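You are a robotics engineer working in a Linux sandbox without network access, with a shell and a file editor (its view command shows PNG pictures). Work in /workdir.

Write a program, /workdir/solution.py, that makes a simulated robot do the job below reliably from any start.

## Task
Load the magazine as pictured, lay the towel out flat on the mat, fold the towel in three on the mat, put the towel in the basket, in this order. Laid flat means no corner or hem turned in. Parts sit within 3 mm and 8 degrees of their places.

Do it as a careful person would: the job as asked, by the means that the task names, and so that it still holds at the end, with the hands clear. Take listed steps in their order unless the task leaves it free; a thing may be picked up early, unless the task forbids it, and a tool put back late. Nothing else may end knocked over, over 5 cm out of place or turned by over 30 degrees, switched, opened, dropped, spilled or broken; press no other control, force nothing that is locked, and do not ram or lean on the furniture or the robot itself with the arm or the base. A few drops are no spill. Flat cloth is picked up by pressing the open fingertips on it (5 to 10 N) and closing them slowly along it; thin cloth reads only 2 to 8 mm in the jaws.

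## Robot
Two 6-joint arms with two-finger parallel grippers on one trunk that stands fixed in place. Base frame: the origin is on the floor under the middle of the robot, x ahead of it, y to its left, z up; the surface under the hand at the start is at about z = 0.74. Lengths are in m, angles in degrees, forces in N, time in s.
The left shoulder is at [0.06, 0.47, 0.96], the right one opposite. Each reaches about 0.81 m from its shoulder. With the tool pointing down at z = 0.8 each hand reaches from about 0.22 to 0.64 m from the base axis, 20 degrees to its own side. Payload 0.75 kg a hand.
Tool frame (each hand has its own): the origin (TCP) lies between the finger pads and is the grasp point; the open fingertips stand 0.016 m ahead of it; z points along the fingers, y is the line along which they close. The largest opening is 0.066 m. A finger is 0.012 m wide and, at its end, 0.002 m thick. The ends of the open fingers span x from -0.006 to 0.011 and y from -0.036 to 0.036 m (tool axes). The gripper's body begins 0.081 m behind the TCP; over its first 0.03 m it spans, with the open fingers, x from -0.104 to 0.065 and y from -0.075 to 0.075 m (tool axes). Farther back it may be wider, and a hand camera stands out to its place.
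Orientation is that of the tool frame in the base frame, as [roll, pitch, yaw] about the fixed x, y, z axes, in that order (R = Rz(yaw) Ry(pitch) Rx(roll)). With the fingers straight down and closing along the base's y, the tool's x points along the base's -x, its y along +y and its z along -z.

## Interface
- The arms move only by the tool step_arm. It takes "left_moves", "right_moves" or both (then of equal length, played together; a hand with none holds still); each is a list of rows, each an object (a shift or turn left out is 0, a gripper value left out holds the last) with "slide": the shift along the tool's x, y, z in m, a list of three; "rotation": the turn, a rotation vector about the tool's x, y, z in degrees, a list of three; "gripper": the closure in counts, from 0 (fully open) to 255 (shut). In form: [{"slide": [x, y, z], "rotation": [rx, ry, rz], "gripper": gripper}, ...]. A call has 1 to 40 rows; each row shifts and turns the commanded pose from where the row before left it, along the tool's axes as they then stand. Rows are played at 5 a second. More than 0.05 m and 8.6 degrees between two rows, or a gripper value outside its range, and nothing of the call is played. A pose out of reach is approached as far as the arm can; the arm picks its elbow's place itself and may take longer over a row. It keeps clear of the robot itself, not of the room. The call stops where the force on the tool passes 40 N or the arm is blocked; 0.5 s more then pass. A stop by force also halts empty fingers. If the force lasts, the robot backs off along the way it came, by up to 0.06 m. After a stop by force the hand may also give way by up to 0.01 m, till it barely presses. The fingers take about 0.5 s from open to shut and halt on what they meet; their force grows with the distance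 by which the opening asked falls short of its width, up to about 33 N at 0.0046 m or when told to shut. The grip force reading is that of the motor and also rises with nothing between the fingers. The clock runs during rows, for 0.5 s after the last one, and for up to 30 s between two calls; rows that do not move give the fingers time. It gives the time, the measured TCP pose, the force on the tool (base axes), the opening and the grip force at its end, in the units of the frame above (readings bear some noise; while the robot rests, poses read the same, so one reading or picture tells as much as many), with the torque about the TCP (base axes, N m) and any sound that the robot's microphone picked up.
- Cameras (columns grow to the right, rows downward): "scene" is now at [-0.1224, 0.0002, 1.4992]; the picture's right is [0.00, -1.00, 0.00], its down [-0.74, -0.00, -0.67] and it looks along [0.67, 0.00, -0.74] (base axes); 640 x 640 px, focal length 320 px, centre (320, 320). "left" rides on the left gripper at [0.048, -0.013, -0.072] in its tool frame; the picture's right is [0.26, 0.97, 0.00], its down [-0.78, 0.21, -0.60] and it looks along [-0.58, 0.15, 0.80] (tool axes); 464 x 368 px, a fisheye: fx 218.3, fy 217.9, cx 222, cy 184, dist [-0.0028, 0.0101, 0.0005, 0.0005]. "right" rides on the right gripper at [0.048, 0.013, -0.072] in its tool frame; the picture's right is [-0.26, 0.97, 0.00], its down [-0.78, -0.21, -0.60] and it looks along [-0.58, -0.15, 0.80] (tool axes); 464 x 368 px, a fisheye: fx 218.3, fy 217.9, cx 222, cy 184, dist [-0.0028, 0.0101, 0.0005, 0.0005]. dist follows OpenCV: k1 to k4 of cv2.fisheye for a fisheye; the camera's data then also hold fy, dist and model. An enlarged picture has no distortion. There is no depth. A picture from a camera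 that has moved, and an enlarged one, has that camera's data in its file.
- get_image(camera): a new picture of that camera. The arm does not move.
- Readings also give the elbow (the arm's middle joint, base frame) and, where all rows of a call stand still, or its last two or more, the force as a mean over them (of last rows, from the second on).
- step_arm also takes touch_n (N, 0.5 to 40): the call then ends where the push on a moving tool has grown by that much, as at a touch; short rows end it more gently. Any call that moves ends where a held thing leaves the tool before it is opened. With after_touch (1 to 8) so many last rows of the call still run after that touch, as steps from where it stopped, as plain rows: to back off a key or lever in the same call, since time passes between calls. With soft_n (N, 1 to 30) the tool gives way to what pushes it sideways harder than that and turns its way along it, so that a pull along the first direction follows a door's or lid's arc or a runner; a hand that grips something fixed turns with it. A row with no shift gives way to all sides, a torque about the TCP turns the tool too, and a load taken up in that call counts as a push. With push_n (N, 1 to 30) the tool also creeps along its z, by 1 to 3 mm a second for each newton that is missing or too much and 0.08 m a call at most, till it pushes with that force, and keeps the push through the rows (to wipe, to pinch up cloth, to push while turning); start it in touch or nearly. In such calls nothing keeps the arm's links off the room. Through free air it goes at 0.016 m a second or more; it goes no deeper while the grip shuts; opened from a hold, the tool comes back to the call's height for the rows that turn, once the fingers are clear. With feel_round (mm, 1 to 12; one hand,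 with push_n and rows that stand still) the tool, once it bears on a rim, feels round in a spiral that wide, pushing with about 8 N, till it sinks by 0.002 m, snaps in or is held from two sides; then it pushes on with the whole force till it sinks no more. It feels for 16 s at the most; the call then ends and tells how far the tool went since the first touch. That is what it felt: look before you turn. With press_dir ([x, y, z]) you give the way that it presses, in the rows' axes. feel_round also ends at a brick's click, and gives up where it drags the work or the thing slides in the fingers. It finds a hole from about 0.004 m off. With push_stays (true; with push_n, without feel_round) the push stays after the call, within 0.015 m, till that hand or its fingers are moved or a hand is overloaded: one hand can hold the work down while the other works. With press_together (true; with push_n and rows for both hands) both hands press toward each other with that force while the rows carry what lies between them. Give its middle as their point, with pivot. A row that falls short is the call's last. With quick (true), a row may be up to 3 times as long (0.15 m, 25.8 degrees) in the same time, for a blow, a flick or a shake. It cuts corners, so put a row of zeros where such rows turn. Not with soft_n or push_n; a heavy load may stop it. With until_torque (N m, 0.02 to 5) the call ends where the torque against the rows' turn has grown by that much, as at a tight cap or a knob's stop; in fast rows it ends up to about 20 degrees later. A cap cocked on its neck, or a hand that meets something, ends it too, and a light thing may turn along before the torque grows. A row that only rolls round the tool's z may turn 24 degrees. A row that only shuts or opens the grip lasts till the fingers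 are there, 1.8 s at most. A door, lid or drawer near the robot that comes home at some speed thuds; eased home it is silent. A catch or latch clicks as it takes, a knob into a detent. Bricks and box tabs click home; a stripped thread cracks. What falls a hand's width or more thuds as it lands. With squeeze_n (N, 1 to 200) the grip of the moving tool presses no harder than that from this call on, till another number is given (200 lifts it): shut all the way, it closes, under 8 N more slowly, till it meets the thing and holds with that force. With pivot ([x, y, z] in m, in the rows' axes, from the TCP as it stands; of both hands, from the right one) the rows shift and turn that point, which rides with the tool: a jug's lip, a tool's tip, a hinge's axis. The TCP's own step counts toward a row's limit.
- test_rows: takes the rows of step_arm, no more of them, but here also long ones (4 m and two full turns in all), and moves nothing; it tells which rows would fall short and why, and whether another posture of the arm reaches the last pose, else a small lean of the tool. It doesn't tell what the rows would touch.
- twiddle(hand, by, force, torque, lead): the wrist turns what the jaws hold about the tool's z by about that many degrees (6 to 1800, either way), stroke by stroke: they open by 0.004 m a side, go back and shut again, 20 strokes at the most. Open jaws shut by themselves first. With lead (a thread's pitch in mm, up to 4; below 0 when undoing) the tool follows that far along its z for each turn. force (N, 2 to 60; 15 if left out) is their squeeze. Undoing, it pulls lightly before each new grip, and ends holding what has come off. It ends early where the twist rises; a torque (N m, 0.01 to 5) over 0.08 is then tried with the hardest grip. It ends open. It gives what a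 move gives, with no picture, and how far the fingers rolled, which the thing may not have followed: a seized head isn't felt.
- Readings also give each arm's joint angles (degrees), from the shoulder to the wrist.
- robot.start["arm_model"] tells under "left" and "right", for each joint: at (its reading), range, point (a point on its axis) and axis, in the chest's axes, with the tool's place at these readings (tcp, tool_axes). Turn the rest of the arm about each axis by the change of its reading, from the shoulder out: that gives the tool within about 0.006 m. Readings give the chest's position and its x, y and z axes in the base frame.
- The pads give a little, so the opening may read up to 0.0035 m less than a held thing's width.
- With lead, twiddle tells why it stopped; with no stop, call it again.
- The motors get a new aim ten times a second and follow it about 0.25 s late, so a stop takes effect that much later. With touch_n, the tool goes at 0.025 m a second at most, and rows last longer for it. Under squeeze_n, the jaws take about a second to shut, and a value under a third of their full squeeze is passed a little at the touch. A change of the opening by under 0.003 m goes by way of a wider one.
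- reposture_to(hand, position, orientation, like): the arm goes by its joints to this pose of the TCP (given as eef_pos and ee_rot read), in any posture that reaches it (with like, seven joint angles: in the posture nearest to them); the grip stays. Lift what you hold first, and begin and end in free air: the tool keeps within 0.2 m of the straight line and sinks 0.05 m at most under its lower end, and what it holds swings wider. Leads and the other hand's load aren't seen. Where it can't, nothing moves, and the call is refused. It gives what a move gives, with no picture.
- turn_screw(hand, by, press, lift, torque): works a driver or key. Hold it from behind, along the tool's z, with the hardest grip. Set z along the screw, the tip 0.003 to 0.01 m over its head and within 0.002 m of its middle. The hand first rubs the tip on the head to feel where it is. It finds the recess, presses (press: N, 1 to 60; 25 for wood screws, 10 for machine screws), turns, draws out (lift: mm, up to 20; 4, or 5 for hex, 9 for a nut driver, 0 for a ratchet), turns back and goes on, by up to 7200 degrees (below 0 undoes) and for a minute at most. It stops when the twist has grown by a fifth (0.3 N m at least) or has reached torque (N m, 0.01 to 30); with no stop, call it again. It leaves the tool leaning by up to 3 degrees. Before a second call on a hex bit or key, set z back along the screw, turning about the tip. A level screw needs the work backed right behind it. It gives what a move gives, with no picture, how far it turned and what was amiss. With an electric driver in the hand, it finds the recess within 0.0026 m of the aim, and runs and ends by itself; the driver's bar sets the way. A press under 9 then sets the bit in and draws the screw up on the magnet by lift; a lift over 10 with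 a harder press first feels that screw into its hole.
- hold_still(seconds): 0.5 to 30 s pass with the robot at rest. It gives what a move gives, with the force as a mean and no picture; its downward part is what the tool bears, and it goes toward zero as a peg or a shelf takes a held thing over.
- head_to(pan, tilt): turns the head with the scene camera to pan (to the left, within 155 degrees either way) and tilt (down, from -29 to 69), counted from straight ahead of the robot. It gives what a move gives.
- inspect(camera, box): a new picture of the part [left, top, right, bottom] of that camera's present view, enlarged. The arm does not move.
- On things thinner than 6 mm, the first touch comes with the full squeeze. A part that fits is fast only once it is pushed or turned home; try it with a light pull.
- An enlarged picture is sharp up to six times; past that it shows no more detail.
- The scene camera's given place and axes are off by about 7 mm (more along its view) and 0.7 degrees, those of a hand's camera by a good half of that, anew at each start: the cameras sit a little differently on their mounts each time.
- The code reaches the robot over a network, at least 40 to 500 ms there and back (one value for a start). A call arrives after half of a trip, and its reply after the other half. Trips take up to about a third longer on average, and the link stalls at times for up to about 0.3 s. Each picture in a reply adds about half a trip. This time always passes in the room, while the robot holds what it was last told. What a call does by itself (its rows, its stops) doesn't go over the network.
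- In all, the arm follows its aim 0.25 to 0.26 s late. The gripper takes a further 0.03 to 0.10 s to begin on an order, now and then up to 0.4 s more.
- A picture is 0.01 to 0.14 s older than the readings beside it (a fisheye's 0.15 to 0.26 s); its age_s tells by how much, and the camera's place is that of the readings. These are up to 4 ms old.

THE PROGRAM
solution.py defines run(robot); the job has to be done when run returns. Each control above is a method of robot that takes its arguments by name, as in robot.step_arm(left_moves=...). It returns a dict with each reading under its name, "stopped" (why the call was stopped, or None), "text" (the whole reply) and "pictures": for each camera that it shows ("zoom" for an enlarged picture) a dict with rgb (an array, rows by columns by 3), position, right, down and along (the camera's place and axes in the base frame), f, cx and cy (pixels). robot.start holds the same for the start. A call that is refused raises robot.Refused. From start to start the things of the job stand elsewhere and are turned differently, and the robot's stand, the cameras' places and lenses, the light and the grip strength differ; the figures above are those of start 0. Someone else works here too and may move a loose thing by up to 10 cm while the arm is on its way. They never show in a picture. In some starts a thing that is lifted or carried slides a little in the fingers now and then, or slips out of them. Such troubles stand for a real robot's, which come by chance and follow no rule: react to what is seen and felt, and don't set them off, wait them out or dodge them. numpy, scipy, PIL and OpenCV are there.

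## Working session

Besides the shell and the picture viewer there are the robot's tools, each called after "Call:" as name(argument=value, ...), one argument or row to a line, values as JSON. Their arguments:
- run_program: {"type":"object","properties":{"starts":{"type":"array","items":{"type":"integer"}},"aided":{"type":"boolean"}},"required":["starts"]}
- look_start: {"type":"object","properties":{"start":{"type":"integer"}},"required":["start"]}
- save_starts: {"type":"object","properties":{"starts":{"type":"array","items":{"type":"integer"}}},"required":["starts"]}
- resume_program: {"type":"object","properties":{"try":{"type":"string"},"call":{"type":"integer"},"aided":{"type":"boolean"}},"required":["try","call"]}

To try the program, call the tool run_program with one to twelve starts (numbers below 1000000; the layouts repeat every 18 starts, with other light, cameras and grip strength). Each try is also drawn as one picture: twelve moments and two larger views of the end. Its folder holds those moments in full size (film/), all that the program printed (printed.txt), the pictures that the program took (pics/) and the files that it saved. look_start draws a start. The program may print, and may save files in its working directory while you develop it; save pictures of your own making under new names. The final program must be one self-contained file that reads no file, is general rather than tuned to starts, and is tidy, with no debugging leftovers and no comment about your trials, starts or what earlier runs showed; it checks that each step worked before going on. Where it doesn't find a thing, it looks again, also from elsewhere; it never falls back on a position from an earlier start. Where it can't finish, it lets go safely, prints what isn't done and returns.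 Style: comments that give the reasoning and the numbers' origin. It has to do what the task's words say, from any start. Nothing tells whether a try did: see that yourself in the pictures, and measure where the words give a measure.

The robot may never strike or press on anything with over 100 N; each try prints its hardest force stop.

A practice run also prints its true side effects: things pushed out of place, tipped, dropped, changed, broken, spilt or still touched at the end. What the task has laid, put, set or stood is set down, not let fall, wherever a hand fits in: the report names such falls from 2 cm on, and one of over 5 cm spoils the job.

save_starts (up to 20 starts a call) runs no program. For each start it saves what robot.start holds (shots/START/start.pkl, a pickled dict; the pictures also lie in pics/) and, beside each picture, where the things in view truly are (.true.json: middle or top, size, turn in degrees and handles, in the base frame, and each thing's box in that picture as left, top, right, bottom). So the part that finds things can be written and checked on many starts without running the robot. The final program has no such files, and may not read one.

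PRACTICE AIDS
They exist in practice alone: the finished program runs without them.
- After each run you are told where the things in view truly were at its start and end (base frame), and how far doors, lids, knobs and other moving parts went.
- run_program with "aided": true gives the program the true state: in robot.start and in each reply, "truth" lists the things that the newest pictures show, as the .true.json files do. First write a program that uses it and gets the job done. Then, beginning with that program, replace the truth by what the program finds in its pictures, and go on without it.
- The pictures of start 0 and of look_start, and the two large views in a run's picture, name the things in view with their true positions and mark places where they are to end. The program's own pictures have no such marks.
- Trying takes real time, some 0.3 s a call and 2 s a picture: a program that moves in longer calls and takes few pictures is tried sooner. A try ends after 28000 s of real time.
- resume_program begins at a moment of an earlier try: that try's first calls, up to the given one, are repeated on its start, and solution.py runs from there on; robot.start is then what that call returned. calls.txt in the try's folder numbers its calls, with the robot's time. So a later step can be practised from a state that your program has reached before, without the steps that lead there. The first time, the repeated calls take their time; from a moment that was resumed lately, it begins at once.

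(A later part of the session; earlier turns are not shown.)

View /workdir/m.png

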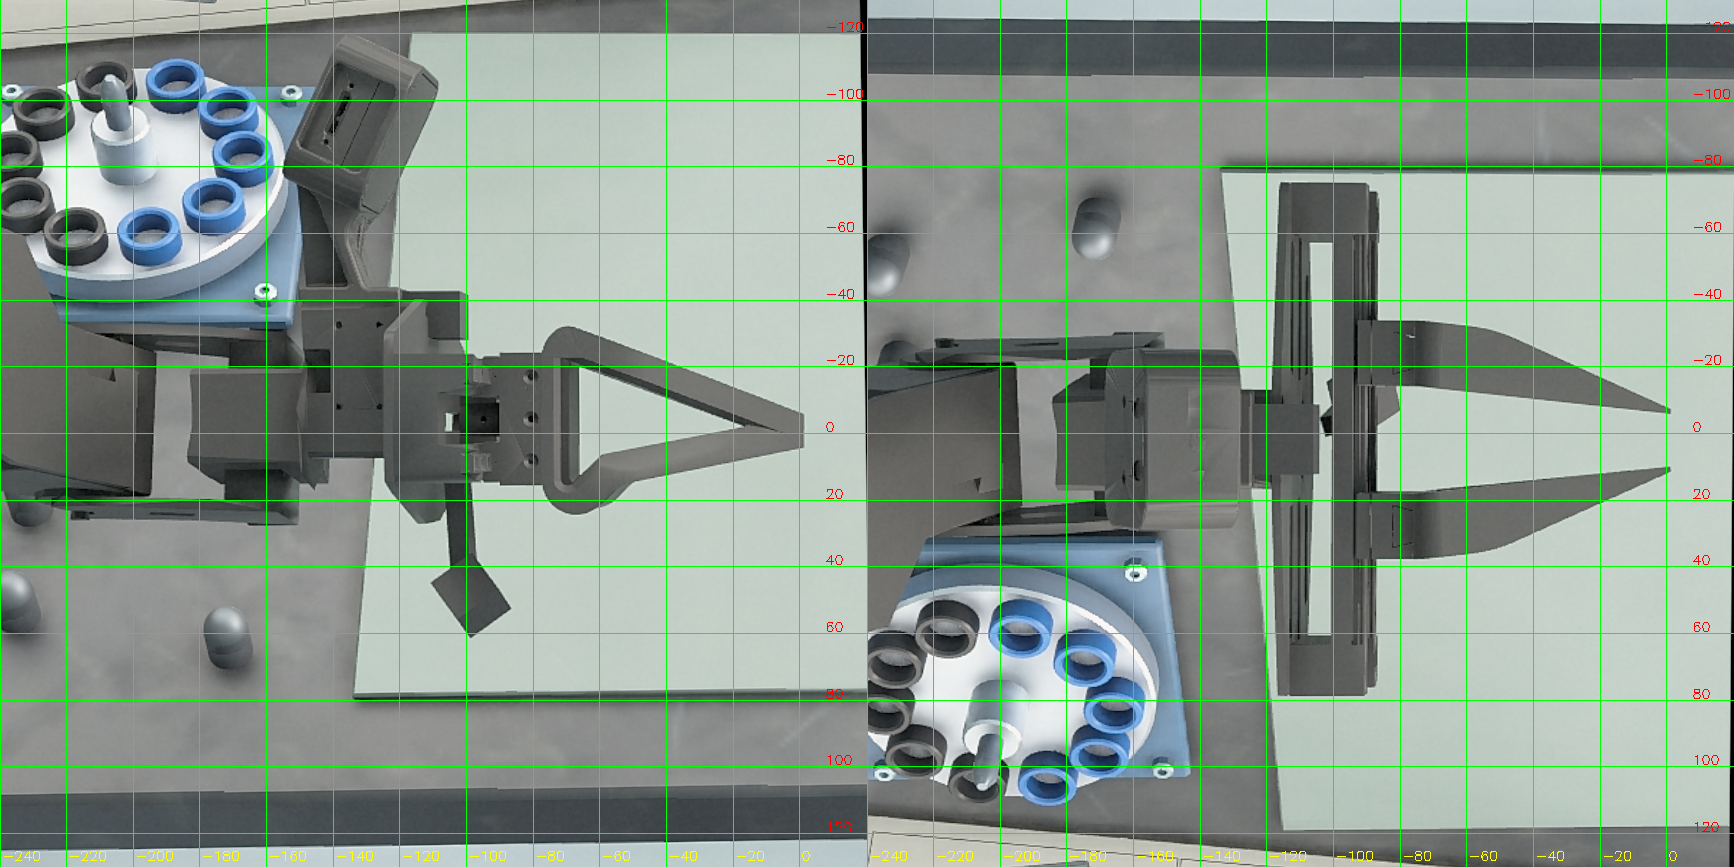

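```bash
cd /workdir && ls && wc -l src/*.py && cat src/a_geometry.py src/b_arm.py
```

```text
build.sh
dev
dv.py
fits.pkl
lib.py
m.png
m0.png
m1.png
m2.png
mkstate.py
mont.py
pics
plot.py
runs
shots
solution.py
src
start0
t1.py
t2.py
t3.py
t4.py
t5.py
t6.py
t7.py
t8.py
t9.py
  194 src/a_geometry.py
  339 src/b_arm.py
  202 src/c_calibration.py
  232 src/d_room.py
  967 total
import cv2
import numpy as np
from scipy import ndimage
from scipy.optimize import least_squares
from scipy.spatial.transform import Rotation

# ----------------------------------------------------------------------------
# Geometry and cameras
# ----------------------------------------------------------------------------

TABLE_Z = 0.740                 # the task gives the working surface's height
MAT_Z = TABLE_Z + 0.004         # the mat is a 4 mm sheet ...
MAT_SIDE = 0.36                 # ... and square, which makes it the calibration target
UP = np.array([0.0, 0.0, 1.0])
DOWN = np.diag([-1.0, 1.0, -1.0])   # fingers straight down, closing along the base's y


class Trouble(Exception):
    """A step could not be done or did not work."""


class OutOfReach(Trouble):
    """The arm has no posture for a pose."""


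def norm(v, axis=-1):
    return np.linalg.norm(v, axis=axis)


def unit(v):
    v = np.asarray(v, float)
    return v / np.maximum(norm(v), 1e-12)[..., None]


def at_height(p, z):
    return np.array([p[0], p[1], z])


def heading(v):
    """Direction of a vector on the table, in degrees."""
    return np.degrees(np.arctan2(v[1], v[0]))


def direction(angle):
    return np.array([np.cos(np.radians(angle)), np.sin(np.radians(angle)), 0.0])


def wrap(angle, period=360):
    return (angle + period / 2) % period - period / 2


def turn(vector):
    """Rotation matrix of a rotation vector in radians."""
    return cv2.Rodrigues(np.asarray(vector, float))[0]


def turn_vector(R):
    return Rotation.from_matrix(R).as_rotvec()


def rot_y(a):
    c, s = np.cos(a), np.sin(a)
    return np.array([[c, 0, s], [0, 1, 0], [-s, 0, c]])


def rot_z(a):
    c, s = np.cos(a), np.sin(a)
    return np.array([[c, -s, 0], [s, c, 0], [0, 0, 1]])


def pointing(yaw, lean=0.0):
    """Tool axes with level jaws: the hand's camera looks towards `yaw`, and the
    fingers lean from straight down towards that side by `lean` (degrees)."""
    return rot_z(np.radians(yaw)) @ rot_y(np.radians(-lean)) @ DOWN


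def sample(image, pixels):
    """Bilinear samples of an image at any array of (column, row); 0 outside."""
    flat = pixels.reshape(-1, 2).astype(np.float32)
    count = len(flat)
    grid = np.vstack([flat, np.zeros((1024 - count % 1024, 2), np.float32)]).reshape(-1, 1024, 2)
    out = cv2.remap(image, grid, None, cv2.INTER_LINEAR)
    return out.reshape(-1, *image.shape[2:])[:count].reshape(*pixels.shape[:-1], *image.shape[2:])


def blur(image, sigma):
    return cv2.GaussianBlur(image.astype(np.float32), (0, 0), sigma)


def disc(radius):
    return cv2.getStructuringElement(cv2.MORPH_ELLIPSE, (2 * radius + 1, 2 * radius + 1))


def outlines(mask):
    found = cv2.findContours(mask.astype(np.uint8), cv2.RETR_EXTERNAL, cv2.CHAIN_APPROX_NONE)[0]
    return [c[:, 0] for c in sorted(found, key=cv2.contourArea, reverse=True)]


def robust(residuals):
    """Residuals whose squares sum to the Cauchy loss, so that outliers count little."""
    return np.sign(residuals) * np.sqrt(np.log1p(residuals ** 2))


class View:
    """A picture with its camera: place p, axes R (columns: right, down, along) and lens."""

    def __init__(self, picture):
        self.rgb = np.asarray(picture["rgb"], np.uint8)
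        self.p = np.array(picture["position"], float)
        u, _, vt = np.linalg.svd(np.array([picture[k] for k in ("right", "down", "along")], float).T)
        self.R = u @ vt
        self.f = np.array([picture["f"], picture.get("fy", picture["f"])], float)
        # The given centre counts from the picture's corner, arrays from the first pixel's middle.
        self.c = np.array([picture["cx"], picture["cy"]], float) - 0.5
        self.dist = picture["dist"] if picture.get("model") == "fisheye" else None

    def _stretch(self, angle):
        k, s = self.dist, angle * angle
        return 1 + s * (k[0] + s * (k[1] + s * (k[2] + s * k[3])))

    def project(self, points):
        q = (np.asarray(points, float) - self.p) @ self.R
        if self.dist is None:
            return self.c + self.f * q[..., :2] / np.maximum(q[..., 2:], 1e-4)
        r = np.maximum(norm(q[..., :2]), 1e-9)
        angle = np.arctan2(r, q[..., 2])
        return self.c + self.f * q[..., :2] * (angle * self._stretch(angle) / r)[..., None]

    def bearings(self, pixels):
        """Unit rays through pixels, in the camera's own axes."""
        m = (np.asarray(pixels, float) - self.c) / self.f
        if self.dist is None:
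            return unit(np.concatenate([m, np.ones_like(m[..., :1])], -1))
        r = np.maximum(norm(m), 1e-9)
        angle = r
        for _ in range(6):
            angle = r / self._stretch(angle)
        return np.concatenate([m * (np.sin(angle) / r)[..., None], np.cos(angle)[..., None]], -1)

    def rays(self, pixels):
        return self.bearings(pixels) @ self.R.T

    def on_plane(self, pixels, z):
        """Where the rays through pixels meet the level plane at height z."""
        d = self.rays(pixels)
        return self.p + d * ((z - self.p[2]) / d[..., 2])[..., None]

    def inside(self, pixels, margin=0):
        size = np.array(self.rgb.shape[1::-1])
        return np.all((pixels >= margin) & (pixels <= size - 1 - margin), axis=-1)


class Plan:
    """A square grid on a level plane, for redrawing a picture as seen from above."""

    def __init__(self, centre, half, cell):
        self.cell = cell
        self.size = int(round(2 * half / cell)) + 1
        self.origin = np.array([centre[0] - half, centre[1] - half])

    def points(self, cells, z):
        cells = np.asarray(cells, float)
        return np.concatenate([self.origin + cells * self.cell, np.full_like(cells[..., :1], z)], -1)

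    def cells(self, points):
        return (np.asarray(points, float)[..., :2] - self.origin) / self.cell

    def grid(self, z):
        return self.points(np.dstack(np.meshgrid(np.arange(self.size), np.arange(self.size))), z)

    def draw(self, view, z, image=None):
        pixels = view.project(self.grid(z)).astype(np.float32)
        return cv2.remap(view.rgb if image is None else image, pixels, None, cv2.INTER_LINEAR)


class Rectangle:
    """A level rectangle: its middle, the heading of its first side and both side lengths."""

    def __init__(self, centre, yaw, size):
        self.centre, self.yaw, self.size = np.array(centre, float), yaw, np.array(size, float)
        self.axes = np.array([direction(yaw), direction(yaw + 90)])

    def point(self, local):
        return self.centre + np.asarray(local, float) @ self.axes

    def local(self, points):
        return (np.asarray(points, float) - self.centre) @ self.axes.T

    def corners(self):
        return self.point(np.array([[1, 1], [1, -1], [-1, -1], [-1, 1]]) * self.size / 2)

    def outside(self, points):
        """How far points lie outside the rectangle; below 0 inside."""
        return np.max(np.abs(self.local(points)) - self.size / 2, axis=-1)


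# ----------------------------------------------------------------------------
# The arms
# ----------------------------------------------------------------------------

# All poses below are those of the point between the finger ends. In the tool's axes the
# ends stand 0.016 ahead of the TCP and span x from -0.006 to 0.011 (robot's data).
FINGER_END = np.array([0.0025, 0.0, 0.016])
MAX_OPENING = 0.066
ROW_TIME = 0.2


class Arm:
    """Kinematics of one arm, and the errors that lie between its readings and its true pose.

    Joint angles are in radians and signed alike for both arms, so that the tool's axes are
    Rz(a0) Ry(a1 + a2) Rz(a3) Ry(a4) Rz(a5).
    """

    def __init__(self, name, start):
        model = start["arm_model"][name]
        used = [0, 1, 3, 4, 5, 6]           # the model's third joint is a fixed dummy
        self.name, self.side = name, 1 if name == "left" else -1
        self.signs = np.array([-self.side, 1, 1, -self.side, 1, -self.side])
        self.limits = np.sort(np.radians(np.array(model["range"])[used]) * self.signs[:, None], axis=1)
        shoulder, elbow, wrist = (np.array(model["point"][j]) for j in (1, 3, 5))
        self.shoulder = shoulder + start["chest position"]
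        self.upper, self.fore = norm(elbow - shoulder), norm(wrist - elbow)
        self.hand = norm(np.array(model["tcp"]) - wrist)
        # The upper arm is cranked: it leans further than the shoulder's angle says.
        forward = direction(self.signs[0] * model["at"][0])
        self.crank = (np.arctan2((elbow - shoulder) @ forward, (elbow - shoulder)[2])
                      - np.radians(model["at"][1]))
        # Stay 12 degrees short of the stretched elbow, where small errors have no answer.
        self.limits[2, 0] = self.crank + np.radians(12)
        self.offsets = np.zeros(6)          # true minus read joint angles
        self.shift = np.zeros(3)            # the shoulder's error in the mat's frame
        self.mount = np.zeros(6)            # the camera's error on its mount (shift, turn)
        self.read(start)
        self.command = self.chain(self.joints)[:2]      # the pose that the rows build on
        self.goal = self.joints + self.offsets          # the true joints last aimed for
        self.drift = np.zeros(6)            # the way each joint last moved, -1 to 1
        self.trim = np.zeros(6)             # what fine positioning has added to the command

    def read(self, reply):
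        coarse = np.radians(np.delete(reply[self.name + "_joint angles"], 2)) * self.signs
        R = Rotation.from_euler("xyz", reply[self.name + "_ee_rot"], degrees=True).as_matrix()
        self.tcp = np.array(reply[self.name + "_eef_pos"], float), R
        # The pose is read more finely than the joints: one least-squares step carries that over.
        p, R_coarse, axes, points = self.chain(coarse)
        jacobian = np.vstack([np.cross(axes, p - points).T / 1e-4, axes.T / 1e-3, np.eye(6) / 1e-3])
        error = np.r_[(self.tcp[0] - p) / 1e-4, turn_vector(R @ R_coarse.T) / 1e-3, np.zeros(6)]
        self.joints = coarse + np.linalg.lstsq(jacobian, error, rcond=None)[0]
        self.opening = reply[self.name + "_grip_width"]
        self.force = np.array(reply[self.name + "_contact_force"], float)

    def chain(self, a):
        """TCP, tool axes, and each joint's axis with a point on it."""
        waist = rot_z(a[0])
        fore = waist @ rot_y(a[1] + a[2])
        rolled = fore @ rot_z(a[3])
        R = rolled @ rot_y(a[4]) @ rot_z(a[5])
        elbow = self.shoulder + self.upper * (waist @ rot_y(a[1] + self.crank))[:, 2]
        wrist = elbow + self.fore * fore[:, 2]
        axes = np.array([UP, waist[:, 1], waist[:, 1], fore[:, 2], rolled[:, 1], R[:, 2]])
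        points = np.array([self.shoulder, self.shoulder, elbow, wrist, wrist, wrist])
        return wrist + self.hand * R[:, 2], R, axes, points

    def pose_of(self, true_joints):
        p, R = self.chain(true_joints)[:2]
        return p + self.shift + R @ FINGER_END, R

    def pose(self):
        """Where the finger ends truly are."""
        return self.pose_of(self.joints + self.offsets)

    def aim(self):
        """Where the finger ends were last sent."""
        return self.pose_of(self.goal)

    def solve(self, p, R, near=None):
        """True joints for a pose. The wrist's posture is the one nearest to `near`;
        without it, the one with the forearm rolled least."""
        reach = np.asarray(p, float) - R @ FINGER_END - self.hand * R[:, 2] - self.shift - self.shoulder
        cosine = (reach @ reach - self.upper ** 2 - self.fore ** 2) / (2 * self.upper * self.fore)
        if abs(cosine) >= 1:
            raise OutOfReach("the %s arm is too short" % self.name)
        bend = np.arccos(cosine)
        lean = (np.arctan2(norm(reach[:2]), reach[2])
                - np.arctan2(self.fore * np.sin(bend), self.upper + self.fore * cosine))
        waist = np.arctan2(reach[1], reach[0])
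        W = (rot_z(waist) @ rot_y(lean + bend)).T @ R
        a = np.array([waist, lean - self.crank, bend + self.crank, np.arctan2(W[1, 2], W[0, 2]),
                      np.arccos(np.clip(W[2, 2], -1, 1)), np.arctan2(W[2, 1], -W[2, 0])])
        both = a, wrap(a * [1, 1, 1, 1, -1, 1] + [0, 0, 0, np.pi, 0, np.pi], 2 * np.pi)
        if near is None:
            a = min(both, key=lambda b: abs(b[3]))
        else:
            a = min((near + wrap(b - near, 2 * np.pi) for b in both), key=lambda b: norm(b - near))
        # Four degrees are kept free for the friction allowance.
        margin = np.radians([4, 4, 0, 4, 4, 4])
        if np.any(a - self.offsets < self.limits[:, 0] + margin) or np.any(a - self.offsets > self.limits[:, 1] - margin):
            raise OutOfReach("a joint of the %s arm is at its end" % self.name)
        return a

    def reaches(self, p, R):
        try:
            self.solve(p, R)
        except OutOfReach:
            return False
        return True

    def leaned_out(self, p, R, most=50):
        """R with the fingers leaned away from the shoulder just enough to reach p, or None.
        1 cm of reach is kept in hand for corrections."""
        outward = unit(at_height(p - self.shoulder, 0))
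        for lean in range(0, most + 1, 2):
            leaned = turn(np.radians(lean) * np.cross(outward, UP)) @ R
            if self.reaches(p + 0.01 * outward, leaned):
                return leaned
        return None

    def lag(self, a, drift):
        """Command minus resting angle for joints that have moved the way `drift` says.

        A joint sags under the weight beyond it (link masses estimated from the arm's size) and
        sticks within a band that grows with that load. The degrees below are a linear fit of
        the resting errors to that torque and the direction of approach.
        """
        p, R, axes, points = self.chain(a)
        weights = [(0.8, (points[1] + points[2]) / 2), (0.7, (points[2] + points[3]) / 2), (0.9, p - 0.13 * R[:, 2])]
        load = np.array([sum(9.81 * mass * (axes[j] @ np.cross(points[j] - centre, UP))
                             for mass, centre in weights[min(max(j, 1), 3) - 1:]) for j in range(6)])
        middle = np.array([0, -0.09, -0.34, 0, 0.05, 0]) - [0, 0.183, 0, 2.0, 0.7, 0] * load
        band = np.array([0.15, 0.5, 0.37, 0.05, 0.17, 0.15]) + [0, 0.085, 0, 0, 0, 0] * np.abs(load)
        return np.radians(middle + drift * band)

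    def command_for(self, true_joints, drift):
        """The TCP command that brings the arm to rest at these joints."""
        a = true_joints - self.offsets + self.lag(true_joints, drift) + self.trim
        a[2] = max(a[2], self.crank + np.radians(9))
        return self.chain(a)[:2]

    def place_camera(self, p, R, joints, errors=None):
        """A hand camera's true place and axes from those that were read at `joints`."""
        offsets, shift, mount = errors or (self.offsets, self.shift, self.mount)
        (p0, R0), (p1, R1) = self.chain(joints)[:2], self.chain(joints + offsets)[:2]
        change = R1 @ R0.T
        return p1 + shift + change @ (p + R @ mount[:3] - p0), change @ R @ turn(mount[3:])


def rows_between(start, end, count):
    """`count` equal rows that carry the commanded pose from `start` to `end`."""
    (p0, R), (p1, R1) = start, end
    spin = turn_vector(R.T @ R1) / count
    rows = []
    for _ in range(count):
        rows.append({"slide": (R.T @ (p1 - p0) / count).tolist(), "rotation": np.degrees(spin).tolist()})
        R = R @ turn(spin)
    return rows


def closure(opening):
    """Gripper counts for an opening in metres."""
    return int(np.clip(round(255 * (1 - opening / MAX_OPENING)), 0, 255))


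class Rig:
    """The robot, moved and seen in true coordinates."""

    def __init__(self, robot):
        self.robot = robot
        self.left, self.right = Arm("left", robot.start), Arm("right", robot.start)
        self.arms = (self.left, self.right)
        self.scene = None                   # the latest whole picture of the head's camera
        self.head_fix = np.zeros(3), np.eye(3)
        self.reply = robot.start

    def take(self, reply):
        self.reply = reply
        for arm in self.arms:
            arm.read(reply)
        return reply

    # --- motion ---

    def anchor(self, arm):
        """Make the commanded pose known again, by sending the arm to where it is."""
        joints, arm.trim = arm.joints + arm.offsets, np.zeros(6)
        p, R = arm.command_for(joints, np.zeros(6))
        self.take(self.robot.reposture_to(
            hand=arm.name, position=p.tolist(),
            orientation=Rotation.from_matrix(R).as_euler("xyz", degrees=True).tolist(),
            like=np.insert(np.degrees(arm.joints * arm.signs), 2, 0).tolist()))
        arm.command, arm.goal, arm.drift = (p, R), joints, np.zeros(6)

    def leg(self, arm, start, end, count, swing):
        """True joints along one leg: a straight line, or with `swing` even turns of the joints."""
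        shares = np.arange(1, count + 1) / count
        if swing:
            return [start + share * (arm.solve(*end) - start) for share in shares]
        p0, R0 = arm.pose_of(start)
        spin = turn_vector(R0.T @ end[1])
        path = [start]
        for share in shares:
            path.append(arm.solve(p0 + share * (end[0] - p0), R0 @ turn(share * spin), path[-1]))
        return path[1:]

    def move(self, paths, speed=0.2, swing=False, opening=None, rest=0, **options):
        """Take arms through their waypoints (p, R) in step; returns why it stopped, or None.

        `opening` is set at the start, and `rest` rows stand still at the end.
        """
        tracks = {arm: [arm.goal] for arm in paths}
        for index in range(len(next(iter(paths.values())))):
            ends = {arm: (np.asarray(path[index][0], float), path[index][1]) for arm, path in paths.items()}
            count = 1
            for arm, end in ends.items():
                start = tracks[arm][-1]
                sweep = np.abs(self.leg(arm, start, end, 1 if swing else 6, swing)[-1] - start).max()
                # 7 degrees a row keep every joint within its speed.
                count = max(count, norm(end[0] - arm.pose_of(start)[0]) / (speed * ROW_TIME), np.degrees(sweep) / 7)
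            for arm, end in ends.items():
                tracks[arm] += self.leg(arm, tracks[arm][-1], end, int(np.ceil(count)), swing)
        for arm, track in tracks.items():
            if np.abs(track[-1] - track[0]).max() > np.radians(8):
                arm.trim = np.zeros(6)      # it holds only near the place where it was found
        openings = [opening] + [None] * (len(track) - 2)
        return self.play({arm: track[1:] for arm, track in tracks.items()}, openings, rest, **options)

    def go(self, arm, p, R=None, **options):
        return self.move({arm: [(p, arm.aim()[1] if R is None else R)]}, **options)

    def play(self, tracks, openings, rest, **options):
        """Turn joint tracks into rows, with an allowance for each joint's friction, and play them."""
        rows = {arm: [] for arm in tracks}
        now = {arm: (arm.command, arm.goal, arm.drift) for arm in tracks}
        for index, opening in enumerate(openings):
            following, parts = {}, 1
            for arm, track in tracks.items():
                command, goal, drift = now[arm]
                # A joint counts as having turned round after a quarter of a degree.
                drift = np.clip(drift + np.degrees(track[index] - goal) / 0.125, -1, 1)
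                target = arm.command_for(track[index], drift)
                following[arm] = target, track[index], drift
                parts = max(parts, norm(target[0] - command[0]) / 0.049,
                            np.degrees(norm(turn_vector(command[1].T @ target[1]))) / 8.4)
            for arm in tracks:
                new = rows_between(now[arm][0], following[arm][0], int(np.ceil(parts)))
                if opening is not None:
                    new[0]["gripper"] = closure(opening[arm] if isinstance(opening, dict) else opening)
                rows[arm] += new
            now = following
        for arm in tracks:
            rows[arm] += [{"slide": [0.0, 0.0, 0.0]}] * rest
        total = len(rows[arm])
        size = int(np.ceil(total / np.ceil(total / 40)))
        for first in range(0, total, size):
            reply = self.take(self.robot.step_arm(
                **{arm.name + "_moves": rows[arm][first:first + size] for arm in tracks}, **options))
            short = [text for key, text in reply.items() if "short" in key]
            if reply["stopped"] or short:
                for arm in tracks:
                    self.anchor(arm)
                return reply["stopped"] or short[0]
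        for arm in tracks:
            arm.command, arm.goal, arm.drift = now[arm]
        return None

    def settle(self, arm, tolerance=0.0006, tries=6):
        """Trim the command till the finger ends rest where they were sent; returns the error left."""
        for _ in range(tries):
            error = arm.aim()[0] - arm.pose()[0]
            if norm(error * [1, 1, 0.5]) < tolerance:
                break
            # The waist, shoulder and elbow make up for all of it, the wrist's share included.
            axes, points = arm.chain(arm.goal)[2:]
            jacobian = np.cross(axes, arm.pose()[0] - points)[:3].T
            for j, step in enumerate(np.linalg.solve(jacobian.T @ jacobian + 1e-3 * np.eye(3), jacobian.T @ error)):
                if abs(step) * norm(jacobian[:, j]) < 0.4 * tolerance:
                    continue
                # A joint that has to turn round must first cross its friction band.
                if step * arm.drift[j] > 0.9 * abs(step):
                    arm.trim[j] += step
                arm.drift[j] = np.sign(step)
            self.play({arm: [arm.goal]}, [None], 0)
        return arm.aim()[0] - arm.pose()[0]

    def grip(self, arms, opening, rows=1, rest=2, **options):
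        """Change the opening evenly over some rows while the arms hold their aim."""
        starts = {arm: arm.opening for arm in arms}
        openings = [{arm: starts[arm] + (opening - starts[arm]) * (k + 1) / rows for arm in arms} for k in range(rows)]
        return self.play({arm: [arm.goal] * rows for arm in arms}, openings, rest, **options)

    def pinch(self, arms, rows=10, **options):
        """Press the open finger ends on the cloth with 7 N and shut them in 2 s, as the task advises."""
        moves = {}
        for arm in arms:
            counts = [closure(arm.opening)] * 6 + list(np.linspace(closure(arm.opening), 255, rows + 1)[1:]) + [255] * 3
            moves[arm.name + "_moves"] = [{"gripper": int(count)} for count in counts]
        self.take(self.robot.step_arm(**moves, push_n=7, **options))
        for arm in arms:
            self.anchor(arm)

    # --- pictures ---

    def _correct(self, view, arm):
        if arm is None:
            view.p, view.R = view.p + self.head_fix[0], self.head_fix[1] @ view.R
        else:
            view.raw = view.p, view.R, arm.joints
            view.p, view.R = arm.place_camera(*view.raw)
        return view

    def look(self, arm=None):
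        """A whole picture from a hand's camera, or without an arm from the head's."""
        name = arm.name if arm else "scene"
        view = self._correct(View(self.robot.get_image(camera=name)["pictures"][name]), arm)
        if arm is None:
            self.scene = view
        return view

    def enlarge(self, box, arm=None):
        reply = self.robot.inspect(camera=arm.name if arm else "scene", box=[int(round(b)) for b in box])
        return self._correct(View(reply["pictures"]["zoom"]), arm)

    def look_at(self, points):
        """The head's enlarged picture of the smallest square that shows all these points."""
        pixels = self.scene.project(points)
        low, high = pixels.min(0), pixels.max(0)
        width = self.scene.rgb.shape[1]
        half = min((high - low).max() / 2, width / 2)
        centre = np.clip((low + high) / 2, half, width - half)
        return self.enlarge([*(centre - half), *(centre + half)])

    def look_over(self, centre, half):
        """The head's enlarged picture of a level square."""
        return self.look_at(Rectangle(centre, 0, [2 * half, 2 * half]).corners())
```

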